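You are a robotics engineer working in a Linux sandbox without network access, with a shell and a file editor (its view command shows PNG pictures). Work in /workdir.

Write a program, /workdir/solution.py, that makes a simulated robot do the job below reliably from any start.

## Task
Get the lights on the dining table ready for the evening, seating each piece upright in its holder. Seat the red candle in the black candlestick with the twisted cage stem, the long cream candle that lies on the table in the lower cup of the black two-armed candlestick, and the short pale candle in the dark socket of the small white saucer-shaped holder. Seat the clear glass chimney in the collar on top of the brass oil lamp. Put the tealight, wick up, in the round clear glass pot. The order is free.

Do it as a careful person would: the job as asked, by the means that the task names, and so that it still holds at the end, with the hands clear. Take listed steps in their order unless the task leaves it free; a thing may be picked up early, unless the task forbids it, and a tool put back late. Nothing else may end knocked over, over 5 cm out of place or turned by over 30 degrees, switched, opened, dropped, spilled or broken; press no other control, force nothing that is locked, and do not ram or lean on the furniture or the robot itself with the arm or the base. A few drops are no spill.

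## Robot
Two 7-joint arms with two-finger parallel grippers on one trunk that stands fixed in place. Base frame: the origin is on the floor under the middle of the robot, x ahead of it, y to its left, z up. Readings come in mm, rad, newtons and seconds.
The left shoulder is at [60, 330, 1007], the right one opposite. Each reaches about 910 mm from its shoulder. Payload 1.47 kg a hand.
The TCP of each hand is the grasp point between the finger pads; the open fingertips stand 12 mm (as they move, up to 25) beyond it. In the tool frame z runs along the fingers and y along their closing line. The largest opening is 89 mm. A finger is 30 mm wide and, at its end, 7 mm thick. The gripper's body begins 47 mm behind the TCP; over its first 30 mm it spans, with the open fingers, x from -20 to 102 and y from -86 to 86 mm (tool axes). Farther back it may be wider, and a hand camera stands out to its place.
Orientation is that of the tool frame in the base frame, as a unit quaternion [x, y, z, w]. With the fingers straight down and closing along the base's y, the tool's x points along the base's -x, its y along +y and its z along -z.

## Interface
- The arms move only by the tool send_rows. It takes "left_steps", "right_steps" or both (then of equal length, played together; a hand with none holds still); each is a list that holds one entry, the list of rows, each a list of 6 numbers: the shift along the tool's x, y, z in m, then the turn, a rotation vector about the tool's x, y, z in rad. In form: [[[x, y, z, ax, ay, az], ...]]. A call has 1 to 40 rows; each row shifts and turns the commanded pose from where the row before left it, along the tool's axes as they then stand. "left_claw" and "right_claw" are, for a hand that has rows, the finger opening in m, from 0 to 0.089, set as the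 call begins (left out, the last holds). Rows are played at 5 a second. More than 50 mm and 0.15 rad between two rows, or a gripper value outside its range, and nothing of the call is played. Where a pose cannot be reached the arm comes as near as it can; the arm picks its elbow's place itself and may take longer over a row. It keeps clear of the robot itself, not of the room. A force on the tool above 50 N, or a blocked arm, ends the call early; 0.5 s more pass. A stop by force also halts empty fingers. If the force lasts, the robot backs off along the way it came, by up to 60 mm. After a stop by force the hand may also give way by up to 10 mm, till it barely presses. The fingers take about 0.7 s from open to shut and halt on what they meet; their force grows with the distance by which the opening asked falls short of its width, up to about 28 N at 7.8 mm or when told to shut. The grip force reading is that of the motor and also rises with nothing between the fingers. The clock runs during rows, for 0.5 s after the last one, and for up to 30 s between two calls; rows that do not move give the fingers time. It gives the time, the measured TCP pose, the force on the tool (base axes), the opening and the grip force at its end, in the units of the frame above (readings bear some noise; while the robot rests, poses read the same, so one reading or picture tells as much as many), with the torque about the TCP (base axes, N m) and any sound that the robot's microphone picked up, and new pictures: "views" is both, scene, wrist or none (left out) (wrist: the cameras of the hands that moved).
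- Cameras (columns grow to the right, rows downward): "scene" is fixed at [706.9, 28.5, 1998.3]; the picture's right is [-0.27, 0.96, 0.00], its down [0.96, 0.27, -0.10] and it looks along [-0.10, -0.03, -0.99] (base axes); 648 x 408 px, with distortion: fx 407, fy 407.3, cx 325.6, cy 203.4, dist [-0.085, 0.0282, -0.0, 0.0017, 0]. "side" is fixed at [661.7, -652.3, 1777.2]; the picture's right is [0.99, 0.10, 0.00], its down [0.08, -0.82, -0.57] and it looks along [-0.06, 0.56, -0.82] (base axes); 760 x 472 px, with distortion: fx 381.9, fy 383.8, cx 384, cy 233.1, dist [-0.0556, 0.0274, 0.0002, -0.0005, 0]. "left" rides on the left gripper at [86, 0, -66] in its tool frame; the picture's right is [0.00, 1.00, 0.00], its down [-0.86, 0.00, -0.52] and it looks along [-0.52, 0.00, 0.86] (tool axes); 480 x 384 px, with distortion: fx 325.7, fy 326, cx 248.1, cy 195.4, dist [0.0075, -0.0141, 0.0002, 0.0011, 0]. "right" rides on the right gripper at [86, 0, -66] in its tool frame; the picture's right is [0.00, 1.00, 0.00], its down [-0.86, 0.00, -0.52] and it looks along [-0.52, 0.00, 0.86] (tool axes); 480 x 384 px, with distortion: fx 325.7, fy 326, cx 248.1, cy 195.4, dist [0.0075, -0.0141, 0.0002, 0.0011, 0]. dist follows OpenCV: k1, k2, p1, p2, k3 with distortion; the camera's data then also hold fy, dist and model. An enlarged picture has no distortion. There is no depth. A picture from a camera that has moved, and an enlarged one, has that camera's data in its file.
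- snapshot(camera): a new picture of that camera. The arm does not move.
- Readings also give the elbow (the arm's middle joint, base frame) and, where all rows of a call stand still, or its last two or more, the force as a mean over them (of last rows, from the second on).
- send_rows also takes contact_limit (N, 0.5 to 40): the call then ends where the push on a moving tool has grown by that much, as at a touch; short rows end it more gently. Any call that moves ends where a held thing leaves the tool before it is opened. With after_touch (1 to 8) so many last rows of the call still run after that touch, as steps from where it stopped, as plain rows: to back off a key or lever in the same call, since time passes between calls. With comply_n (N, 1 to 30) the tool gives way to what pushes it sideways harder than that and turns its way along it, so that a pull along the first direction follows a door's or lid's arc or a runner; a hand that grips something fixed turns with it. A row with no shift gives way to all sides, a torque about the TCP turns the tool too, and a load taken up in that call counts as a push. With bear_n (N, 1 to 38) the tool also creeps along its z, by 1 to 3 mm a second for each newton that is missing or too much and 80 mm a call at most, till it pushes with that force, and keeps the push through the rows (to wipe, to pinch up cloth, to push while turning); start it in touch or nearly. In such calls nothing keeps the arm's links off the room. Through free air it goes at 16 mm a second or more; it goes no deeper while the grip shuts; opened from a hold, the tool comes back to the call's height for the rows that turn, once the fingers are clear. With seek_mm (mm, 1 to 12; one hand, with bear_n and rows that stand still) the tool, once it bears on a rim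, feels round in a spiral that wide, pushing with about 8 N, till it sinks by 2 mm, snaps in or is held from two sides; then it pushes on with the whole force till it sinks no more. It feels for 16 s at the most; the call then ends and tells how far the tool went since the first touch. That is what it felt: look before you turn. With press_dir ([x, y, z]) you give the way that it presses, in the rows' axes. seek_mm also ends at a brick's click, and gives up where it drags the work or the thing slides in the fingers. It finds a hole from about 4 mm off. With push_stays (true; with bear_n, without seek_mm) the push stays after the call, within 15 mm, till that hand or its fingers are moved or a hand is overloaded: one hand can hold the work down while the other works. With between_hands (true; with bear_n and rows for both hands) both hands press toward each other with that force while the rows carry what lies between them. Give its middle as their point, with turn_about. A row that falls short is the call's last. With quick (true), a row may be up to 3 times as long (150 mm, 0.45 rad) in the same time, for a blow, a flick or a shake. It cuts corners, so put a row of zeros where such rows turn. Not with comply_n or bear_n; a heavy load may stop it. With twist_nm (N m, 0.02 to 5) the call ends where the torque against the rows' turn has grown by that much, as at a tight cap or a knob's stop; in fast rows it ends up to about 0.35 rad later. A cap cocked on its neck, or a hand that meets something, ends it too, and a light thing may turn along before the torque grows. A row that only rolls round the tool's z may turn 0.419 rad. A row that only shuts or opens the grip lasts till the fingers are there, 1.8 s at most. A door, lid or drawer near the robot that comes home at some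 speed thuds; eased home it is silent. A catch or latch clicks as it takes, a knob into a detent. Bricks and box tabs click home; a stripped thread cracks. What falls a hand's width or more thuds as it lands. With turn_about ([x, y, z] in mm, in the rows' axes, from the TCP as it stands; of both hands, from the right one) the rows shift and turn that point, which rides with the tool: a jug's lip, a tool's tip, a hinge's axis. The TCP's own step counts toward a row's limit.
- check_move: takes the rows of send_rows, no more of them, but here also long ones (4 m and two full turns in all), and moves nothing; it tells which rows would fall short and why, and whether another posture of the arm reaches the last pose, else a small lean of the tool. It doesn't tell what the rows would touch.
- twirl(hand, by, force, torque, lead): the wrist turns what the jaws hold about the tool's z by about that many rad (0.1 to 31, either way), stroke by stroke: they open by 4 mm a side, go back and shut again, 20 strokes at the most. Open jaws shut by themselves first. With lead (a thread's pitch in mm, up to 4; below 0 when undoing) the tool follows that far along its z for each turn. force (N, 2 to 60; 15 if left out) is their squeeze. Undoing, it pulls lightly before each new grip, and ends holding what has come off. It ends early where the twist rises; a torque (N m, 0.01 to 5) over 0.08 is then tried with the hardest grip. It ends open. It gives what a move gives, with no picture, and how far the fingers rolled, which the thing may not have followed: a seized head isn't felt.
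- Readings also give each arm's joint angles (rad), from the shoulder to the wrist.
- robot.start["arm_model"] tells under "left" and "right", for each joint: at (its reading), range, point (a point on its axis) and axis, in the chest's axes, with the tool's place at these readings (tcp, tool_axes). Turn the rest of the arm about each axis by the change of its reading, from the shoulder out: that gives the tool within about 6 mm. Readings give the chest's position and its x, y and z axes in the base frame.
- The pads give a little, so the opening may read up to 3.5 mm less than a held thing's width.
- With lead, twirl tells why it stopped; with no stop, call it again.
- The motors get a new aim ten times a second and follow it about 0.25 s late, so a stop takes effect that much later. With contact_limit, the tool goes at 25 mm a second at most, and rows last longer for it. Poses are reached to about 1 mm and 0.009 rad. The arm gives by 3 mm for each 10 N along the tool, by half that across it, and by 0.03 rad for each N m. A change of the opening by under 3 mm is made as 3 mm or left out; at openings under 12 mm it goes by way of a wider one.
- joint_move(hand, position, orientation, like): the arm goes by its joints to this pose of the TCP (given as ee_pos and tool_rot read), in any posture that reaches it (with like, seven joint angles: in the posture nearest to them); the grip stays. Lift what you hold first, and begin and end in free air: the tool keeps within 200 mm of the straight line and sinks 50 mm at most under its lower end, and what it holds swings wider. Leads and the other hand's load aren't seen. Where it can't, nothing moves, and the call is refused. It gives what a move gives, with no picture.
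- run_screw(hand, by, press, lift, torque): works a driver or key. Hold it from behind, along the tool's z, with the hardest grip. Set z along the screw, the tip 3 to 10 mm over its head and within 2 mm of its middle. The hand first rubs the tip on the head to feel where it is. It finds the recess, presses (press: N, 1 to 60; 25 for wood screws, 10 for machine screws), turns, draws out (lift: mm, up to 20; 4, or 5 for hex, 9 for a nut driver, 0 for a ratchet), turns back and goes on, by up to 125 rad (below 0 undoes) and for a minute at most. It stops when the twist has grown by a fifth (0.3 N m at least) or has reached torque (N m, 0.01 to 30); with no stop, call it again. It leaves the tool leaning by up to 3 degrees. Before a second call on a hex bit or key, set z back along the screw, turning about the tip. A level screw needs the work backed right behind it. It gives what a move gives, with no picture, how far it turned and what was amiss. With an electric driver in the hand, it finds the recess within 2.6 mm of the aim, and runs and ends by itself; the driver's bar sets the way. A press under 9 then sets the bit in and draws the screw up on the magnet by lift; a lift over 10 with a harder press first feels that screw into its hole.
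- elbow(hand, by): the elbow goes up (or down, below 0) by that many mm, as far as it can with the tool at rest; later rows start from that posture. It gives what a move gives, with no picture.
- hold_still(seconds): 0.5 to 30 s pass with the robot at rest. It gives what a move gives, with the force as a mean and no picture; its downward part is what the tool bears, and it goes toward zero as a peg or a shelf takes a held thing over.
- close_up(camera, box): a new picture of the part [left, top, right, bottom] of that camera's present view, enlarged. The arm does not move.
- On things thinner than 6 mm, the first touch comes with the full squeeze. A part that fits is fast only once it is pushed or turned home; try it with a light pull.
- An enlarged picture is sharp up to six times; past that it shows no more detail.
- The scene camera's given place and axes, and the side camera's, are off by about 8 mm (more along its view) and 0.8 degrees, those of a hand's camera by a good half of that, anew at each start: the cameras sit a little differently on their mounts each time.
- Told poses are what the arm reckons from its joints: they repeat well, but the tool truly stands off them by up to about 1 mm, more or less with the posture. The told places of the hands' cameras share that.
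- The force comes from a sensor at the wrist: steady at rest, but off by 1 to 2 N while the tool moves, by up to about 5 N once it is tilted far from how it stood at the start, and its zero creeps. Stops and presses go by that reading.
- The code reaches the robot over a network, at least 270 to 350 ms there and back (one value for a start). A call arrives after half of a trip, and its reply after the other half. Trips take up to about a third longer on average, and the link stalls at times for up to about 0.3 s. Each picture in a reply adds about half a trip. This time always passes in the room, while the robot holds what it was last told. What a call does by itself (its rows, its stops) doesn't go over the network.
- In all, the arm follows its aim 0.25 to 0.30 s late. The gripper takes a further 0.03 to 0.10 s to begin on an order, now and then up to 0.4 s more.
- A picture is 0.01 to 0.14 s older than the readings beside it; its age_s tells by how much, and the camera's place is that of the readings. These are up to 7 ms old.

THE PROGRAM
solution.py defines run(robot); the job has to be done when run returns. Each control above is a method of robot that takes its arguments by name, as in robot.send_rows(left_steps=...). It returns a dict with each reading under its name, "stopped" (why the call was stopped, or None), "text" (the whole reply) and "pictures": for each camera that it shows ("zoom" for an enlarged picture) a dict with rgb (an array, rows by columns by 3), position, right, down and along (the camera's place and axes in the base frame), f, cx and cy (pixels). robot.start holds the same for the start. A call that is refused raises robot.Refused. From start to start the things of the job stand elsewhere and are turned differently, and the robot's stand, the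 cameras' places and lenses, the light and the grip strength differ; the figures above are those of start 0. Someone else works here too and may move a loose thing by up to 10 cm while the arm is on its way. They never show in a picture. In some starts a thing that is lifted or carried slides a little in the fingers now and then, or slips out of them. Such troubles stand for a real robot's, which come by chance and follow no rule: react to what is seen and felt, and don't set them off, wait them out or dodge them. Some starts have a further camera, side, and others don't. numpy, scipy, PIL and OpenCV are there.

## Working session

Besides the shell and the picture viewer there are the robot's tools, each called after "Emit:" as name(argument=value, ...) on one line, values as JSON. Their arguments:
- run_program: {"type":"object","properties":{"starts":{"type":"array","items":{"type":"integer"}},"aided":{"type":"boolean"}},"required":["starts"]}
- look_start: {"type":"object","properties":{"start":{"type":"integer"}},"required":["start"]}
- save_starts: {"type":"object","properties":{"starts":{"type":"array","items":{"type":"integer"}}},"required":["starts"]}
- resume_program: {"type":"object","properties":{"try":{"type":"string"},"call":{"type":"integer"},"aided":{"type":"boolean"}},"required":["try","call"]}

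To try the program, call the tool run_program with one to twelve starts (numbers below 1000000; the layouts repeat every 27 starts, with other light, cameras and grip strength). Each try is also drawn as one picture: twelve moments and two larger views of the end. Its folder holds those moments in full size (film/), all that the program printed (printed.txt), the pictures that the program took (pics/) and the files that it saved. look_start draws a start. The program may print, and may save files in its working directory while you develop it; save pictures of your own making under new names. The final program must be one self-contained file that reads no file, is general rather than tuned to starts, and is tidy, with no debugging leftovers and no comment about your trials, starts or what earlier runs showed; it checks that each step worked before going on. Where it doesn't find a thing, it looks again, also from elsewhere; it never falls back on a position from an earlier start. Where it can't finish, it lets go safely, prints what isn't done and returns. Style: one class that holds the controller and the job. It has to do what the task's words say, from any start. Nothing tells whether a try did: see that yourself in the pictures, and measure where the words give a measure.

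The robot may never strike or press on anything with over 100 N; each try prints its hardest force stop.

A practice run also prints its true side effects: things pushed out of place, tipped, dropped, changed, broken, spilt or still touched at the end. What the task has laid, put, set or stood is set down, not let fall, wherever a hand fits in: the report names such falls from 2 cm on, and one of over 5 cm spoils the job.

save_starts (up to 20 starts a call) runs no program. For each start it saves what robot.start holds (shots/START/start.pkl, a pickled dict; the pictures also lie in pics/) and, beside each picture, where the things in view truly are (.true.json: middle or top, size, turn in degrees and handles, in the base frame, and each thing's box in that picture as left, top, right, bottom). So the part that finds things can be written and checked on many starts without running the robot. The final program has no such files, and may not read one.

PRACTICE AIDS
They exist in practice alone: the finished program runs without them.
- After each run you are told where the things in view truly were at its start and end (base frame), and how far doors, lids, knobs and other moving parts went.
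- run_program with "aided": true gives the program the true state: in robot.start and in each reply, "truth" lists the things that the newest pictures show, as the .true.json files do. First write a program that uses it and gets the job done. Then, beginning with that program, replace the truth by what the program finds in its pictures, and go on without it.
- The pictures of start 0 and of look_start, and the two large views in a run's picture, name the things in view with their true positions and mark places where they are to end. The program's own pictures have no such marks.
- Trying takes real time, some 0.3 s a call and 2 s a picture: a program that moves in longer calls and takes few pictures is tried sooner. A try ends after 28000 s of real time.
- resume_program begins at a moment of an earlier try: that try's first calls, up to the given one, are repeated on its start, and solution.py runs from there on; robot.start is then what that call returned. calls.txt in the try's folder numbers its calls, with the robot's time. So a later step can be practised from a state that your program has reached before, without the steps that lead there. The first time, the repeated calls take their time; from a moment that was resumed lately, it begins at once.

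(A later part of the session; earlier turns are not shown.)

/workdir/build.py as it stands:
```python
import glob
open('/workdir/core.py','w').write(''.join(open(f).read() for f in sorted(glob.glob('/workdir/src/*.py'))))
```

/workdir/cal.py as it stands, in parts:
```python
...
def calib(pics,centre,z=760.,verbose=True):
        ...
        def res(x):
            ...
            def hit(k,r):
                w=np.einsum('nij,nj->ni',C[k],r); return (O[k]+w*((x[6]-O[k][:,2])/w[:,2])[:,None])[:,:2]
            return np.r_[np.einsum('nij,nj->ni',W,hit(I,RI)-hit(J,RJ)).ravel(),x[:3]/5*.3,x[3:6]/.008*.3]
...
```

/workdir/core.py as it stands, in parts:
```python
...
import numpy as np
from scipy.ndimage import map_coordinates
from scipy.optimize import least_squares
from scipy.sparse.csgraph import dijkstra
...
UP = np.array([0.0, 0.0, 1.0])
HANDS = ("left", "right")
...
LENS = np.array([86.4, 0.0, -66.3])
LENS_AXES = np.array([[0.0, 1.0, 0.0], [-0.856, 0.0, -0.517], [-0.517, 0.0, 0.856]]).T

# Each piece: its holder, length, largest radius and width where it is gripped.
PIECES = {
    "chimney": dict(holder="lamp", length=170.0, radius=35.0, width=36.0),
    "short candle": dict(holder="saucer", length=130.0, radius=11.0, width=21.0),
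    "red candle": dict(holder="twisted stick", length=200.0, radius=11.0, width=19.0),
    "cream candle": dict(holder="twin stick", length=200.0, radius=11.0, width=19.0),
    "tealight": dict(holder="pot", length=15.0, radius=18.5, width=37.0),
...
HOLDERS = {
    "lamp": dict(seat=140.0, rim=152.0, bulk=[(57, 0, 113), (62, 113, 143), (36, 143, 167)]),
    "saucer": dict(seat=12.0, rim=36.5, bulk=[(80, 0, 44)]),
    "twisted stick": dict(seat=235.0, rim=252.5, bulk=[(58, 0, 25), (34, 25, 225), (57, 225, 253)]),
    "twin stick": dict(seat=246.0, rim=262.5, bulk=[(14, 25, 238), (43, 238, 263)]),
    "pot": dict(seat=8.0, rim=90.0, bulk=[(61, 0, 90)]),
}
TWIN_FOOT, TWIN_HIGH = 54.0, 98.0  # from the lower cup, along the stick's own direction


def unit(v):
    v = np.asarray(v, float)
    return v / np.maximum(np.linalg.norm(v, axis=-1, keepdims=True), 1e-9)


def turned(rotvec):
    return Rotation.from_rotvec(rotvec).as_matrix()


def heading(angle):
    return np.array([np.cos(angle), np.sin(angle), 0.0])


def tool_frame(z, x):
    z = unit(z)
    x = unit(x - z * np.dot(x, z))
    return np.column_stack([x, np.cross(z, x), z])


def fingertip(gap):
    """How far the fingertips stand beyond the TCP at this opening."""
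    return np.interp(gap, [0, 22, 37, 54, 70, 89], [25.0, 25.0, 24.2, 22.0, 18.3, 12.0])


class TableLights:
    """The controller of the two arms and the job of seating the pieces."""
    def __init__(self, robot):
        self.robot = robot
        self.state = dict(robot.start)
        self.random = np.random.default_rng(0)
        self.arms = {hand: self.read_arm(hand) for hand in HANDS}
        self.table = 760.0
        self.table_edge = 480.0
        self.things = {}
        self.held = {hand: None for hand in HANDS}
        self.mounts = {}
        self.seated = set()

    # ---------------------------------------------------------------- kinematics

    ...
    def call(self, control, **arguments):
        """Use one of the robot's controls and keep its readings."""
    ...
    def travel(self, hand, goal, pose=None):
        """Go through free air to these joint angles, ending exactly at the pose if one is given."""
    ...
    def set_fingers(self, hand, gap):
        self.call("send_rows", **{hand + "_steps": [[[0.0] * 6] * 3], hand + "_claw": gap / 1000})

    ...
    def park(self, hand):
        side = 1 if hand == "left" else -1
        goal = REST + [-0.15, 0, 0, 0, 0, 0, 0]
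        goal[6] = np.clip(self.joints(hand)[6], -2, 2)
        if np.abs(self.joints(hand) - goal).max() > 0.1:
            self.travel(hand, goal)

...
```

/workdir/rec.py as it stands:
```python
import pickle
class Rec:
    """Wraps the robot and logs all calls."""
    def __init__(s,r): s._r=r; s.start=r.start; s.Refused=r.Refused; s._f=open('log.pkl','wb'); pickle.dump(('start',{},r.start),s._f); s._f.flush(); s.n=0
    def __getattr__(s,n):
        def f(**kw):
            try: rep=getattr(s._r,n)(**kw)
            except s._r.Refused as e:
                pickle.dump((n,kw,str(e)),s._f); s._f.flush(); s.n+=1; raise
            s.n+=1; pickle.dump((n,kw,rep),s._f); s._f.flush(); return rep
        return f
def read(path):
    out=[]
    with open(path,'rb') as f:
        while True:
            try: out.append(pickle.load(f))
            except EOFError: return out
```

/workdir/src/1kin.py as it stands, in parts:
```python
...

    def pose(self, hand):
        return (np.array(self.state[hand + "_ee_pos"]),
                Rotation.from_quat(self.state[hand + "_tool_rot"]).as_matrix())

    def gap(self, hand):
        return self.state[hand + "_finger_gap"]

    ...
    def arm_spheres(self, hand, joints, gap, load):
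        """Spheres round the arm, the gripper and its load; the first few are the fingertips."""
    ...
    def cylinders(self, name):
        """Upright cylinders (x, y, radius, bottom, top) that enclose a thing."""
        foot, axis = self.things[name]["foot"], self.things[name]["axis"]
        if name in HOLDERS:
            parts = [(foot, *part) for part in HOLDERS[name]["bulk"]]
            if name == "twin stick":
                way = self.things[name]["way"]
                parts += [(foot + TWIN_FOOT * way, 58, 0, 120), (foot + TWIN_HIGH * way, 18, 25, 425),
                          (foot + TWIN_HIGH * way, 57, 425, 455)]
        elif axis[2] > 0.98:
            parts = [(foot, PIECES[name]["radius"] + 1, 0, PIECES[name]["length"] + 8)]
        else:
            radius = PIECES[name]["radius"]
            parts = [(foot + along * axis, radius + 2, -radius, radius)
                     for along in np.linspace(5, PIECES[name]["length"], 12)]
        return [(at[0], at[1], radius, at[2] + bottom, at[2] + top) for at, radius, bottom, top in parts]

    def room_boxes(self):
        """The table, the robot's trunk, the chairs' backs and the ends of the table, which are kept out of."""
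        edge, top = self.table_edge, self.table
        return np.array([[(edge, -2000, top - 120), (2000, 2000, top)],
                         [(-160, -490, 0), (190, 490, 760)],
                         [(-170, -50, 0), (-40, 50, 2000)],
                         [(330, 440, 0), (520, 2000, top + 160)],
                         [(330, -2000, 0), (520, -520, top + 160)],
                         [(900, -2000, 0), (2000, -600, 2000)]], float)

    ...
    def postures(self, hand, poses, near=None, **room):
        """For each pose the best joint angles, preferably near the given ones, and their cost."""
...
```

View /workdir/v/m.png

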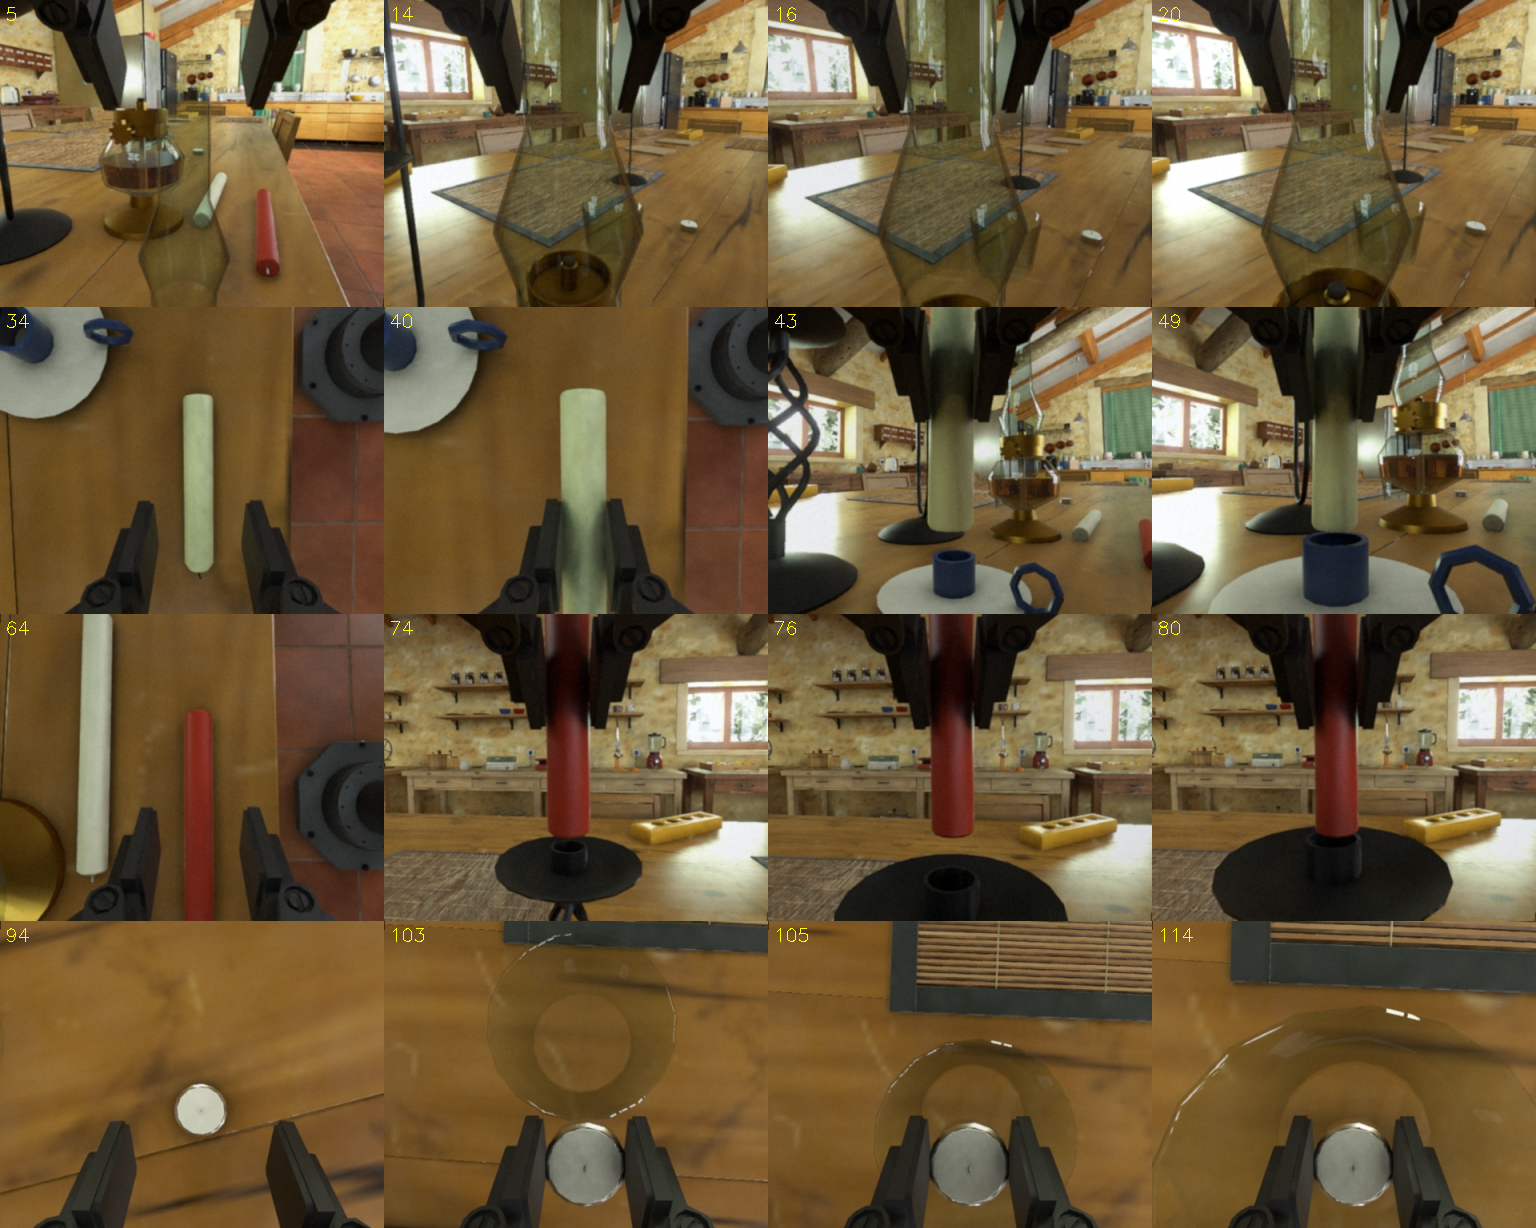

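```bash
cd /workdir; python3 - <<'E'
p='src/0head.py'; s=open(p).read()
a=s.index('TWIN_FOOT, TWIN_HIGH'); b=s.index('def unit')
s=s[:a]+'''TWIN_FOOT, TWIN_HIGH = 52.5, 98.0  # from the lower cup, along the stick's own direction

# How the logarithm of (red, green, blue) steps from the table to a thing, scaled so that a clear edge gives 1.
PALE, RED, BLACK, DARK = (0, 0, 1.8), (3, -3, 0), (-2.5, 1.7, 0), (-4, 0, 0)
GLASS, THROUGH_GLASS, ANY = (-11, 0, 0), (11, 0, 0), (0, 0, 0)

# The visible parts of each thing, as turned shapes: colour, profile of (radius, height), offset from the axis.
SHAPES = {
    "saucer": [(PALE, [(55.2, 11)], 0), (DARK, [(15.6, 12), (15.6, 36.5)], 0)],
    "twisted stick": [(BLACK, [(56.5, 240.5)], 0), (BLACK, [(57, 2)], 0)],
    "twin stick": [(BLACK, [(42.5, 250)], 0), (BLACK, [(55, 2)], TWIN_FOOT), (BLACK, [(50, 438)], TWIN_HIGH)],
    "lamp": [(DARK, [(54, 0), (54, 3)], 0), (DARK, [(52, 58), (56, 86), (40, 112)], 0),
             (ANY, [(34.5, 135), (34.5, 152)], 0), (ANY, [(31, 152)], 0), (ANY, [(6.5, 145), (6.5, 162)], 0)],
    "red candle": [(RED, [(10.5, 0), (10.5, 200)], 0)],
    "cream candle": [(PALE, [(10.5, 0), (10.5, 200)], 0)],
    "short candle": [(PALE, [(10.8, 0), (10.8, 130)], 0)],
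    "tealight": [(PALE, [(17, 15)], 0)],
    "pot": [(GLASS, [(48, 0), (60, 90)], 0)],
    "chimney": [(GLASS, [(26.5, 0), (26.5, 15), (35, 43), (18.5, 92), (18, 170)], 0)],
}
# Rims seen through glass: radius, height, the wall's slope, and whether that wall faces the camera.
GLASS_RIMS = {"pot": [(57.5, 90, 0.135, True), (45, 8, 0.135, False)],
              "chimney": [(17, 170, 0, True), (25.5, 0, 0, False)]}

# Survey views for the left hand, mirrored for the right: camera place, aim on the table, roll in degrees.
SURVEY = [((560, 180, 1350), (830, 200), 0), ((560, 120, 1160), (650, 140), -45), ((600, 330, 1160), (640, 330), 0),
          ((600, 340, 1160), (640, 350), 50), ((450, 380, 1130), (680, 310), 0)]


'''+s[b:]
s=s.replace('''        self.mounts = {}
''','''        self.bias = {hand: (np.zeros(3), np.eye(3)) for hand in HANDS}
        self.mounts = {camera: np.zeros(6) for camera in (*HANDS, "scene")}
        self.edges = {name: self.edge_points(name) for name in SHAPES}
''')
open(p,'w').write(s)
p='src/1kin.py'; s=open(p).read()
s=s.replace('''    def pose(self, hand):
        return (np.array(self.state[hand + "_ee_pos"]),
                Rotation.from_quat(self.state[hand + "_tool_rot"]).as_matrix())
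''','''    def pose(self, hand):
        """The tool's pose, made to agree with the place given with the hand's last picture."""
        offset, twist = self.bias[hand]
        return (self.state[hand + "_ee_pos"] + offset,
                twist @ Rotation.from_quat(self.state[hand + "_tool_rot"]).as_matrix())
''')
s=s.replace('''                         [(900, -2000, 0), (2000, -600, 2000)]], float)''','''                         [(900, -2000, 0), (2000, -600, 2000)],
                         *([] if self.things else UNSEEN)], float)''')
open(p,'w').write(s)
p='src/0head.py'; s=open(p).read()
s=s.replace('''

def unit(v)''','''# Space that is kept out of until the things on the table have been found.
UNSEEN = [[(480, -2000, 0), (2000, 2000, 960)], [(730, -2000, 0), (2000, 2000, 1230)]]


def unit(v)''',1)
open(p,'w').write(s)
E
cat > src/3a_view.py <<'E'
    # ---------------------------------------------------------------- pictures

    def make_view(self, camera, picture):
        """A picture with its lens, its told place and the pixels that the robot itself hides."""
        left, _, right = np.linalg.svd(np.column_stack([picture[key] for key in ("right", "down", "along")]))
        rgb = cv2.GaussianBlur(picture["rgb"].astype(np.float32), (0, 0), 0.7)
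        view = dict(camera=camera, told=(np.array(picture["position"], float), left @ right), rgb=rgb,
                    focal=np.array([picture["f"], picture.get("fy", picture["f"])]),
                    centre=np.array([picture["cx"], picture["cy"]]), dist=picture.get("dist", np.zeros(5)),
                    log=np.log(rgb + 6), hidden=np.zeros(rgb.shape[:2], np.uint8))
        view = self.corrected(view, self.mounts[camera])
        for hand in HANDS:
            if hand == camera:
                self.hide_fingers(view, hand)
                continue
            centres, radii = self.arm_spheres(hand, self.joints(hand), self.gap(hand), self.held[hand])
            for centre, radius in zip(centres[0], radii):
                if (centre - view["at"]) @ view["axes"][:, 2] > 2 * radius:
                    self.paint(view, view["hidden"], centre + 1.15 * radius * self.ring(12) @ view["axes"].T)
        return view

    @staticmethod
    def corrected(view, mount):
        """The view with the camera shifted and turned from its told place, along its own axes."""
        at, axes = view["told"]
        return dict(view, at=at + axes @ mount[:3], axes=axes @ turned(mount[3:]))

    @staticmethod
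    def tool_of(view):
        at, axes = view["told"]
        axes = axes @ LENS_AXES.T
        return at - axes @ LENS, axes

    @staticmethod
    def ring(count):
        angles = np.arange(count) * 2 * np.pi / count
        return np.column_stack([np.cos(angles), np.sin(angles), np.zeros(count)])

    @staticmethod
    def project(view, points):
        local = (points - view["at"]) @ view["axes"]
        flat = local[..., :2] / np.maximum(local[..., 2:], 5)
        if np.any(view["dist"]):
            k1, k2, p1, p2 = view["dist"][:4]
            square = np.minimum((flat ** 2).sum(-1, keepdims=True), 1.5)
            flat = flat * (1 + k1 * square + k2 * square ** 2 + 2 * flat.clip(-2, 2) @ [[p2], [p1]]) + square * [p2, p1]
        return flat * view["focal"] + view["centre"]

    def paint(self, view, mask, points):
        """Mark the convex hull of these points in a mask."""
        points = points[(points - view["at"]) @ view["axes"][:, 2] > 10]
        if len(points) > 2:
            pixels = self.project(view, points).clip(-3000, 3000).round().astype(np.int32)
            cv2.fillConvexPoly(mask, cv2.convexHull(pixels), 1)

    def hide_fingers(self, view, hand):
        tcp, axes = self.tool_of(view)
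        side, tip = self.gap(hand) / 2, fingertip(self.gap(hand))
        for sign in (1, -1):
            for ends in (((tip + 1.5, 9), (tip - 40, 15)), ((tip - 30, 24), (tip - 62, 48))):
                corners = [(x, sign * (side + y), z) for z, thick in ends for x in (-17, 17) for y in (-1, thick)]
                self.paint(view, view["hidden"], tcp + np.array(corners) @ axes.T)

    def photograph(self, camera, around=None):
        """A new view from a camera, enlarged to the part that holds these points if any are given."""
        if around is None:
            picture = self.call("snapshot", camera=camera)["pictures"][camera]
        else:
            whole = self.lenses[camera]
            if camera in HANDS:
                tcp, axes = self.pose(camera)
                whole = self.corrected(dict(whole, told=(tcp + axes @ LENS, axes @ LENS_AXES)), self.mounts[camera])
            size = np.array(whole["rgb"].shape[1::-1])
            pixels = self.project(whole, np.array(around)).clip(0, size)
            half = np.maximum(np.ptp(pixels, axis=0) / 2, size / 10)
            middle = ((pixels.min(0) + pixels.max(0)) / 2).clip(half, size - half)
            box = [int(edge) for edge in (*(middle - half), *(middle + half))]
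            picture = self.call("close_up", camera=camera, box=box)["pictures"]["zoom"]
        view = self.make_view(camera, picture)
        if camera in HANDS:
            (tcp, axes), (told, told_axes), (offset, twist) = self.tool_of(view), self.pose(camera), self.bias[camera]
            self.bias[camera] = (offset + tcp - told, axes @ told_axes.T @ twist)
        return view

    @staticmethod
    def sample(image, pixels):
        """The image's values at an array of pixel places."""
        flat = pixels.reshape(-1, 2).astype(np.float32)
        padded = np.resize(flat, (len(flat) // 1024 + 1, 1024, 2))
        values = cv2.remap(image, padded, None, cv2.INTER_LINEAR, borderMode=cv2.BORDER_CONSTANT)
        return values.reshape(-1, *image.shape[2:])[:len(flat)].reshape(pixels.shape[:-1] + image.shape[2:])

    def table_points(self, low, high, step):
        x, y = np.meshgrid(np.arange(low[0], high[0], step), np.arange(low[1], high[1], step), indexing="ij")
        return np.stack([x, y, np.full(x.shape, self.table)], -1)

E
cat > src/3b_cal.py <<'E'
    # ---------------------------------------------------------------- calibration

    def finger_misfit(self, views):
        """The camera mount that the open fingers' outline suggests, and its misfit in pixels as a function."""
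        side, lines = self.gap(views[0]["camera"]) / 2, []
        for s in (1, -1):
            lines += [((-14.9, s * side, 8), (-14.9, s * side, -8), (-1, 0, 0), 14),
                      ((-11, s * side, 12.1), (11, s * side, 12.1), (0, 0, 1), 14),
                      ((15.9, s * (side + 2), 11.6), (15.9, s * (side + 4.5), 11.6), (0, 0, 1), 4),
                      ((15.9, s * (side + 6.75), 9), (15.9, s * (side + 6.75), 0), (0, s, 0), 10)]
        points = np.vstack([np.linspace(a, b, count) for a, b, _, count in lines])
        along = np.vstack([np.tile(unit(np.subtract(b, a)), (count, 1)) for a, b, _, count in lines])
        outward = np.vstack([np.tile(out, (count, 1)) for _, _, out, count in lines])
        across = unit(np.cross(along, points - LENS))
        across *= np.sign((across * outward).sum(1, keepdims=True))
        view = dict(views[0], told=(LENS, LENS_AXES), rgb=np.median([view["rgb"] for view in views], 0))
        mount = np.zeros(6)
        for reach in (30, 14, 6, 2):
            lens = self.corrected(view, mount)
            pixels = self.project(lens, points)
            normals = unit(self.project(lens, points + across) - pixels)
            found, strength = self.nearest_edges(view, pixels, normals, np.tile(DARK, (len(points), 1)), reach)

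            def misfit(mount, found=found, normals=normals, clear=strength > 0.6):
                return ((self.project(self.corrected(view, mount), points) - found) * normals).sum(1)[clear]

            mount = least_squares(lambda m: np.r_[misfit(m), m / MOUNT_SPREAD * 0.3], mount, x_scale=MOUNT_SPREAD,
                                  loss="soft_l1" if reach > 10 else "cauchy", f_scale=max(0.3, reach / 10)).x
        return mount, misfit

    def grain(self, view, points):
        """The table's fine grain at these points, and where it is bare wood."""
        pixels = self.project(view, points)
        shade = self.sample(view["log"][..., :2].mean(2), pixels)
        fine = cv2.GaussianBlur(shade, (0, 0), 1.0) - cv2.GaussianBlur(shade, (0, 0), 4)
        seen = self.sample(1.0 - view["hidden"].astype(np.float32), pixels) > 0.99
        hue = self.sample(view["log"][..., 1] - view["log"][..., 0], pixels)
        wood = np.abs(cv2.GaussianBlur(hue, (0, 0), 1.5) - np.median(hue[seen])) < 0.15
        return fine, cv2.erode((seen & wood).astype(np.uint8), np.ones((7, 7)))

    def match_grain(self, views, pairs, reach):
        """Patches of the table that pairs of views both show: the two views, the two rays and a weight."""
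        step, half = 1.25, 14
        points = self.table_points((500, -620), (1000, 620), step)
        grains = [self.grain(view, points) for view in views]
        span, matches = half + reach, []
        for i, j in pairs:
            (fine, wood), (other, other_wood) = grains[i], grains[j]
            shared = cv2.blur((wood & other_wood).astype(np.float32), (2 * half + 1,) * 2) > 0.97
            for a, b in np.argwhere(shared[span:-span:20, span:-span:20]) * 20 + span:
                likeness = cv2.matchTemplate(other[a - span:a + span + 1, b - span:b + span + 1],
                                             fine[a - half:a + half + 1, b - half:b + half + 1], cv2.TM_CCOEFF_NORMED)
                row, column = np.unravel_index(likeness.argmax(), likeness.shape)
                if likeness.max() < 0.7 or min(row, column) < 1 or max(row, column) >= 2 * reach:
                    continue
                s = likeness[row - 1:row + 2, column - 1:column + 2].astype(float)
                cross = (s[2, 2] + s[0, 0] - s[0, 2] - s[2, 0]) / 4
                bend = -np.array([[s[2, 1] + s[0, 1] - 2 * s[1, 1], cross], [cross, s[1, 2] + s[1, 0] - 2 * s[1, 1]]])
                if np.linalg.eigvalsh(bend)[0] < 0.006:
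                    continue
                slope = np.array([s[2, 1] - s[0, 1], s[1, 2] - s[1, 0]]) / 2
                offset = step * (np.array([row, column]) - reach + np.linalg.solve(bend, slope))
                matches.append((i, j, (points[a, b] - views[i]["at"]) @ views[i]["axes"],
                                (points[a, b] + [*offset, 0] - views[j]["at"]) @ views[j]["axes"],
                                np.linalg.cholesky(bend / (1.03 - s[1, 1])).T / step))
        return [np.array(column) for column in zip(*matches)]

    def calibrate(self, views):
        """Find the cameras' true mounts and the table's height from the fingers and the table's grain."""
        cameras = (*HANDS, "scene")
        fingers = {}
        for hand in HANDS:
            self.mounts[hand], fingers[hand] = self.finger_misfit([view for view in views if view["camera"] == hand])
        spread = np.r_[MOUNT_SPREAD, MOUNT_SPREAD, 2.5 * MOUNT_SPREAD, 10]
        near = [k for k, view in enumerate(views) if view["camera"] in HANDS]
        far = [k for k in range(len(views)) if k not in near]
        for near_reach, far_reach in ((7, 32), (3, 8), (3, 3)):
            views = [self.corrected(view, self.mounts[view["camera"]]) for view in views]
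            parts = [self.match_grain(views, [(i, j) for i in near for j in near if i < j], near_reach),
                     self.match_grain(views, [(i, j) for i in near for j in far], far_reach)]
            if not parts[0]:
                break
            first, second, rays, other_rays, weights = map(np.concatenate, zip(*filter(None, parts)))

            def misfit(x):
                mounts = dict(zip(cameras, x[:18].reshape(3, 6)))
                placed = [self.corrected(view, mounts[view["camera"]]) for view in views]
                at, axes = (np.array([view[key] for view in placed]) for key in ("at", "axes"))
                hits = []
                for index, ray in ((first, rays), (second, other_rays)):
                    ray = np.einsum("nij,nj->ni", axes[index], ray)
                    hits.append((at[index] + ray * (x[18] - at[index, 2:]) / ray[:, 2:])[:, :2])
                return np.r_[np.einsum("nij,nj->ni", weights, hits[0] - hits[1]).ravel(),
                             2 * fingers["left"](mounts["left"]), 2 * fingers["right"](mounts["right"]),
                             x[:18] / spread[:18] * 0.3]

            x = np.r_[np.concatenate([self.mounts[camera] for camera in cameras]), self.table]
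            if far_reach > 10:
                x[12:18] = least_squares(lambda m: misfit(np.r_[x[:12], m, x[18]]), x[12:18], loss="soft_l1",
                                         x_scale=spread[12:18], max_nfev=30).x
            x = least_squares(misfit, x, loss="cauchy", f_scale=0.4, x_scale=spread, max_nfev=25).x
            self.mounts, self.table = dict(zip(cameras, x[:18].reshape(3, 6))), x[18]
        return [self.corrected(view, self.mounts[view["camera"]]) for view in views]

    def find_table_edge(self, view):
        """The x of the table's near edge: where the floor's red gives way to wood."""
        points = self.table_points((400, -300), (800, 300), 2)
        hue = np.median(self.sample(view["log"][..., 1] - view["log"][..., 0], self.project(view, points)), 1)
        rise = np.convolve(hue, np.r_[np.ones(10), -np.ones(10)], "valid")
        return points[rise.argmax() + 10, 0, 0]

E
cat > src/3c_find.py <<'E'
    # ---------------------------------------------------------------- outlines

    @staticmethod
    def edge_points(name):
        """A table of the points that may lie on a thing's outline.

        Columns: radius, height, angle, the slopes of the faces below and above, how many of those two must
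        face the camera, the offset of the part, and its colour. A row with -1 faces lies on a side, and its
        angle tells which.
        """
        rows, flat = [], 30.0

        def add_ring(radius, height, below, above, faces, offset, colour):
            count = int(np.clip(radius, 20, 48))
            rows.extend((radius, height, 2 * np.pi * (k + 0.5) / count, below, above, faces, offset, *colour)
                        for k in range(count))

        for colour, profile, offset in SHAPES[name]:
            slopes = [(r1 - r0) / (z1 - z0) for (r0, z0), (r1, z1) in zip(profile, profile[1:])]
            for (radius, height), below, above in zip(profile, [flat] + slopes, slopes + [-flat]):
                if below > above:
                    add_ring(radius, height, below, above, 1, offset, colour)
            for a, b, slope in zip(profile, profile[1:], slopes):
                count = int((b[1] - a[1]) / 9)
                rows.extend((*(np.array(a) + (k + 0.5) / count * np.subtract(b, a)), side, slope, slope, -1,
                             offset, *colour) for k in range(count) for side in (1, -1))
        for radius, height, slope, facing in GLASS_RIMS.get(name, []):
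            add_ring(radius, height, slope, slope, 2 * facing, 0, THROUGH_GLASS)
        return np.array(rows)

    @staticmethod
    def outline(view, edges, feet, axes, ways):
        """For rows of poses: each edge point, its outward direction across the view, and whether it is an edge."""
        radius, height, angle, below, above, faces, offset = edges[:, :7].T
        axis = axes[:, None]
        base = feet[:, None] + offset[:, None] * ways[:, None]
        to_camera = view["at"] - base
        level = (to_camera * axis).sum(2)
        to_camera = to_camera - level[..., None] * axis
        distance = np.linalg.norm(to_camera, axis=2) + 1e-6
        toward = to_camera / distance[..., None]
        beside = np.cross(axis, toward)
        level = level - height
        graze = (radius + below * level) / distance
        side = faces < 0
        angle = np.where(side, angle * np.arccos(graze.clip(-1, 1)), angle)
        cos, sin = np.cos(angle)[..., None], np.sin(angle)[..., None]
        radial = cos * toward + sin * beside
        points = base + height[:, None] * axis + radius[:, None] * radial
        facing = sum(distance * cos[..., 0] - radius - slope * level > 0 for slope in (below, above))
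        rise = sum(slope / np.hypot(1, slope) for slope in (below, above)) * (faces == 1)
        spread = sum(1 / np.hypot(1, slope) for slope in (below, above))
        tangent = np.where(side[:, None], axis + below[:, None] * radial, cos * beside - sin * toward)
        across = unit(np.cross(tangent, points - view["at"]))
        across *= np.sign((across * (spread[:, None] * radial - rise[:, None] * axis)).sum(2, keepdims=True))
        return points, across, np.where(side, np.abs(graze) < 0.98, facing == faces)

    def usable(self, view, name):
        """The part of a view that neither the robot nor another known thing takes up."""
        taken = view["hidden"].copy()
        others = {other: thing for other, thing in self.things.items() if other not in (name, "pot", "chimney")}
        load = self.held.get(view["camera"])
        if load and load["name"] != name:
            tcp, axes = self.tool_of(view)
            others[load["name"]] = dict(foot=tcp + axes @ load["foot"], axis=axes @ load["axis"])
        for other, thing in others.items():
            if other in HOLDERS and name in PIECES and self.on_holder(name, other):
                continue
            frame = tool_frame(thing["axis"], thing["axis"][[1, 2, 0]] + [0.3, 0, 0])
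            for _, profile, offset in SHAPES[other]:
                rings = np.vstack([self.ring(16) * (radius + 1.5) + height * UP for radius, height in profile])
                self.paint(view, taken, thing["foot"] + offset * thing.get("way", UP) + rings @ frame.T)
        return 1 - taken.astype(np.float32)

    def on_holder(self, name, holder):
        return PIECES[name]["holder"] == holder and name in self.seated

    @staticmethod
    def evidence(step, colours):
        """How well steps of colour across edges agree with the colours expected there."""
        return np.where(np.any(colours, -1), (step * colours).sum(-1), np.linalg.norm(step, axis=-1) * 2.5)

    def score(self, views, masks, edges, feet, axes, ways, width):
        """For rows of poses, how clearly the views show this outline: 1 at best."""
        total, count, full = np.zeros((3, len(feet)))
        for view, mask in zip(views, masks):
            middle = self.project(view, feet + axes * edges[:, 1].mean())
            near = np.flatnonzero((np.abs(middle / mask.shape[::-1] - 0.5) < 0.75).all(1))
            for part in np.array_split(near, len(near) // 2000 + 1) if len(near) else []:
                points, across, valid = self.outline(view, edges, feet[part], axes[part], ways[part])
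                inner, outer = (self.project(view, points + sign * width * across) for sign in (-1, 1))
                seen = valid & (self.sample(mask, inner) + self.sample(mask, outer) > 1.99)
                step = self.sample(view["log"], inner) - self.sample(view["log"], outer)
                total[part] += (self.evidence(step, edges[:, 7:]).clip(-1, 1) * seen).sum(1)
                count[part] += seen.sum(1)
                full[part] = np.maximum(full[part], valid.sum(1))
        return total / np.maximum(count, 0.5 * full * len(views) ** 0.5 + 1)

    def nearest_edges(self, view, pixels, normals, colours, reach):
        """The clearest edge along each normal within reach, and its strength."""
        offsets = np.arange(-reach - 1.5, reach + 1.6, 0.5)
        profile = self.sample(view["rgb"], pixels[:, None] + offsets[:, None] * normals[:, None]) + 6
        level = np.sqrt(profile.min(1, keepdims=True) * profile.max(1, keepdims=True))
        strength = self.evidence((profile[:, :-4] - profile[:, 4:]) / level, colours[:, None])
        offsets = offsets[2:-2]
        best = (strength * np.exp(-0.5 * (offsets / reach) ** 2))[:, 1:-1].argmax(1) + 1
        before, peak, after = (strength[np.arange(len(best)), best + k] for k in (-1, 0, 1))
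        shift = offsets[best] + 0.25 * ((after - before) / np.maximum(2 * peak - before - after, 1e-6)).clip(-1, 1)
        return pixels + shift[:, None] * normals, np.where((peak >= before) & (peak >= after), peak, 0)

    def fit(self, views, masks, edges, build, spread, reaches=(4, 2, 1.2)):
        """Adjust a pose to the edges in the views.

        build turns a vector of adjustments, each expected within its spread, into (foot, axis, way, swell).
        Gives the adjustments and the share of the outline that was found.
        """
        def trace(view, x):
            foot, axis, way, swell = build(x)
            swollen = edges + np.eye(edges.shape[1])[0] * swell
            return [part[0] for part in self.outline(view, swollen, foot[None], axis[None], way[None])]

        x, spread, share = np.zeros(len(spread)), np.array(spread, float), 0.0
        for reach in reaches:
            found, expected = [], 0
            for view, mask in zip(views, masks):
                points, across, valid = trace(view, x)
                pixels = self.project(view, points)
                normals = self.project(view, points + across) - pixels
                valid &= self.sample(mask, pixels + normals) + self.sample(mask, pixels - normals) > 1.99
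                if valid.sum() < 6:
                    continue
                scale = np.median(np.linalg.norm(normals[valid], axis=1))
                edge, strength = self.nearest_edges(view, pixels, unit(normals), edges[:, 7:], max(2, reach * scale))
                expected += valid.sum()
                valid &= strength > 0.2
                found.append((view, valid, edge[valid], unit(normals[valid]),
                              np.sqrt(strength[valid].clip(0, 1)) / np.hypot(0.4, 0.3 * scale)))
            if sum(part[1].sum() for part in found) < 10:
                return x, 0.0

            def misfit(x):
                return np.concatenate([((self.project(view, trace(view, x)[0][valid]) - edge) * normal).sum(1) * weight
                                       for view, valid, edge, normal, weight in found])

            jacobian = np.column_stack([misfit(x + step) for step in np.diag(spread * 1e-3)])
            error = misfit(x)
            jacobian = (jacobian - error[:, None]) / 1e-3
            change = np.zeros(len(x))
            for loose in (2.0, 1.5, 1.0, 1.0, 1.0):
                weight = 0.3 / (1 + ((error + jacobian @ change) / (loose * max(1, reach / 1.5))) ** 2)
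                change = -np.linalg.solve(jacobian.T * weight @ jacobian + np.eye(len(x)),
                                          jacobian.T * weight @ error + x / spread)
            x = x + change * spread
            share = (np.abs(error + jacobian @ change) < 2).sum() / expected
        return x, share

    # ---------------------------------------------------------------- finding things

    def search(self, name, views, masks, low, high, lying):
        """The best-looking place of a thing on the table within a rectangle: (score, thing)."""
        edges = self.edges[name]
        lift = PIECES[name]["radius"] - 1 if lying else 0
        back = PIECES[name]["length"] / 2 if lying else 0

        def rate(places, angles, edges, width):
            ways = np.column_stack([np.cos(angles), np.sin(angles), 0 * angles])
            axes = ways if lying else np.tile(UP, (len(places), 1))
            return self.score(views, masks, edges, places - back * axes, axes, ways, width)

        places = self.table_points(low, high, 6).reshape(-1, 3) + lift * UP
        for other in self.things:
            for x, y, radius, bottom, _ in self.cylinders(other) if other != name else []:
                if bottom < self.table + 5:
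                    places = places[np.hypot(places[:, 0] - x, places[:, 1] - y) > min(radius, 50) + 4]
        angles = np.zeros(len(places))
        if lying or name == "twin stick":
            core = edges[edges[:, 6] == 0]
            if lying:
                core = core[(np.abs(core[:, 1] - back) < 14) & (core[:, 5] < 0)]
            first = np.max([rate(places, angles + angle, core, 4) for angle in np.arange(6 if lying else 1) / 1.9], 0)
            places = places[np.argsort(-first)[:300 if lying else 40]]
            turns = np.arange(0, 2 * np.pi if name in ("twin stick", "chimney") else np.pi, np.pi / 36)
            places, angles = np.repeat(places, len(turns), 0), np.tile(turns, len(places))
        if not len(places):
            return 0.0, None
        scores = rate(places, angles, edges[::3] if len(places) > 3000 else edges, 4)
        picks = []
        for _ in range(6):
            picks.append(scores.argmax())
            scores[np.linalg.norm(places - places[picks[-1]], axis=1) < 15] = -1
        steps = np.arange(-4.5, 5, 1.5)
        nudges = np.array([(x, y, a) for x in steps for y in steps for a in ((-0.03, 0, 0.03) if lying else (0,))])
        places = (places[picks][:, None] + nudges * [1, 1, 0]).reshape(-1, 3)
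        angles = (angles[picks][:, None] + nudges[:, 2]).ravel()
        scores = rate(places, angles, edges, 2)
        best = scores.argmax()
        way = heading(angles[best])
        return scores[best], dict(foot=places[best] - back * way, axis=way if lying else UP.copy(), way=way)

    def refine(self, name, thing, views, masks, reaches=(4, 2, 1.2), spread=5.0):
        """A thing's place on the table, adjusted to the views: (share of the outline found, thing)."""
        back = PIECES[name]["length"] / 2 if thing["axis"][2] < 0.7 else 0

        def build(x):
            turn = turned(x[3] * UP)
            axis = turn @ thing["axis"]
            return thing["foot"] + back * (thing["axis"] - axis) + x[:3], axis, turn @ thing["way"], x[4]

        x, share = self.fit(views, masks, self.edges[name], build, [spread, spread, 0.4, 0.05, 0.25], reaches)
        foot, axis, way, _ = build(x * [1, 1, 0, 1, 1])
        return share, dict(foot=foot, axis=axis, way=way)

    def rate(self, name, thing, views, masks):
        return self.score(views, masks, self.edges[name], *(thing[key][None] for key in ("foot", "axis", "way")), 2)[0]

E
python3 - <<'E'
p='/workdir/src/0head.py'; s=open(p).read()
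s=s.replace('''LENS_AXES = np.array([[0.0, 1.0, 0.0], [-0.856, 0.0, -0.517], [-0.517, 0.0, 0.856]]).T
''','''LENS_AXES = np.array([[0.0, 1.0, 0.0], [-0.85599, 0.0, -0.517], [-0.517, 0.0, 0.85599]]).T
MOUNT_SPREAD = np.array([4.0, 4.0, 6.0, 0.006, 0.006, 0.006])
''')
s=s.replace('''        self.seated = set()
''','''        self.seated = set()
        self.lenses = {camera: self.make_view(camera, robot.start["pictures"][camera]) for camera in self.mounts}
''').replace('from scipy.ndimage import map_coordinates\n','')
open(p,'w').write(s)
E
cat > src/3d_survey.py <<'E'
    def camera_pose(self, at, aim, down):
        """The tool pose that puts the hand's camera there, looking at a point, with the picture's down that way."""
        along, down, right = tool_frame(np.subtract(aim, at), down).T[[2, 0, 1]]
        axes = np.column_stack([-right, down, along]) @ LENS_AXES.T
        return at - axes @ LENS, axes

    def overview(self):
        """Two enlarged views of the table from the scene camera."""
        return [self.photograph("scene", [(x, y, self.table) for x in (470, 1020) for y in span])
                for span in ((-620, 60), (-120, 560))]

    def survey(self):
        """Views of the whole work area from both hands and from above."""
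        views = []
        for hand in HANDS:
            self.set_fingers(hand, 89)
            self.park(hand)
        for hand, side in zip(HANDS, (1, -1)):
            for (x, y, z), (aim_x, aim_y), roll in SURVEY:
                pose = self.camera_pose(np.array([x, side * y, z]), (aim_x, side * aim_y, self.table),
                                        -heading(side * np.radians(roll)))
                joints, cost = self.postures(hand, [pose])
                if np.isfinite(cost[0]):
                    self.travel(hand, joints[0])
                    views.append(self.photograph(hand))
            self.park(hand)
        return views + self.overview()

E
python3 build.py
cat > solution.py <<'E'
import sys; sys.path.insert(0,'/workdir')
from core import *
from rec import Rec
def run(robot):
    j=TableLights(Rec(robot)); v=j.survey(); print(len(v))
E
```

```text
(no output)
```

Emit:
run_program(starts=[0,1], aided=true)

```text
start 0: the program ran to its end; ended at 49 s after 30 calls; force stops 0; side effects: none; picture: runs/008_start0/film.png
truly, at the start (base frame, mm): spare candle middle [580.0, -20.0, 770.0], turned 180.0 degrees; twisted candlestick socket top [860.0, 300.0, 995.0], turned 180.0 degrees; spare candle middle [660.0, -100.0, 770.0], turned 180.0 degrees; twin candlestick low socket top [834.0, 118.0, 1006.0], turned 180.0 degrees; candle middle [590.0, 345.0, 770.0], turned 180.0 degrees; chamberstick socket top [710.0, 240.0, 772.0], turned 120.0 degrees; lamp chimney middle [647.0, 130.0, 845.0], turned -56.0 degrees; lamp gallery top [740.0, 0.0, 900.0], turned 180.0 degrees; tealight middle [764.0, -450.0, 767.0], turned 3.0 degrees; glass pot top [862.0, -274.0, 768.0], turned 130.0 degrees
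truly, at the end (base frame, mm): spare candle middle [580.0, -20.0, 770.0], turned 180.0 degrees; twisted candlestick socket top [860.0, 300.0, 995.0], turned 180.0 degrees; spare candle middle [660.0, -100.0, 770.0], turned 180.0 degrees; twin candlestick low socket top [834.0, 118.0, 1006.0], turned 180.0 degrees; candle middle [590.0, 345.0, 770.0], turned 180.0 degrees; chamberstick socket top [710.0, 240.0, 772.0], turned 120.0 degrees; lamp chimney middle [647.0, 130.0, 845.0], turned -56.0 degrees; lamp gallery top [740.0, 0.0, 900.0], turned 180.0 degrees; tealight middle [764.0, -450.0, 767.0], turned 3.0 degrees; glass pot top [862.0, -274.0, 768.0], turned 130.0 degrees
truly, parts that move: lamp wick wheel turns from 0 (shut) to 90 (open) degrees: 0 at the start, 0 to 0 on the way, 0 at the end
12

start 1: the program ran to its end; ended at 53 s after 30 calls; force stops 0; side effects: none; picture: runs/008_start1/film.png
truly, at the start (base frame, mm): spare candle middle [580.0, 30.0, 770.0], turned 180.0 degrees; twisted candlestick socket top [860.0, 350.0, 995.0], turned 180.0 degrees; spare candle middle [660.0, -50.0, 770.0], turned 180.0 degrees; twin candlestick low socket top [834.0, 168.0, 1006.0], turned 180.0 degrees; candle middle [590.0, 395.0, 770.0], turned 180.0 degrees; chamberstick socket top [710.0, 290.0, 772.0], turned 120.0 degrees; lamp chimney middle [586.0, 191.0, 845.0], turned 98.0 degrees; lamp gallery top [740.0, 50.0, 900.0], turned 180.0 degrees; tealight middle [574.0, -297.0, 767.0], turned 124.0 degrees; glass pot top [871.0, -251.0, 768.0], turned 97.0 degrees
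truly, at the end (base frame, mm): spare candle middle [580.0, 30.0, 770.0], turned 180.0 degrees; twisted candlestick socket top [860.0, 350.0, 995.0], turned 180.0 degrees; spare candle middle [660.0, -50.0, 770.0], turned 180.0 degrees; twin candlestick low socket top [834.0, 168.0, 1006.0], turned 180.0 degrees; candle middle [590.0, 395.0, 770.0], turned 180.0 degrees; chamberstick socket top [710.0, 290.0, 772.0], turned 120.0 degrees; lamp chimney middle [586.0, 191.0, 845.0], turned 98.0 degrees; lamp gallery top [740.0, 50.0, 900.0], turned 180.0 degrees; tealight middle [574.0, -297.0, 767.0], turned 124.0 degrees; glass pot top [871.0, -251.0, 768.0], turned 97.0 degrees
truly, parts that move: lamp wick wheel turns from 0 (shut) to 90 (open) degrees: 0 at the start, 0 to 0 on the way, 0 at the end
12
```

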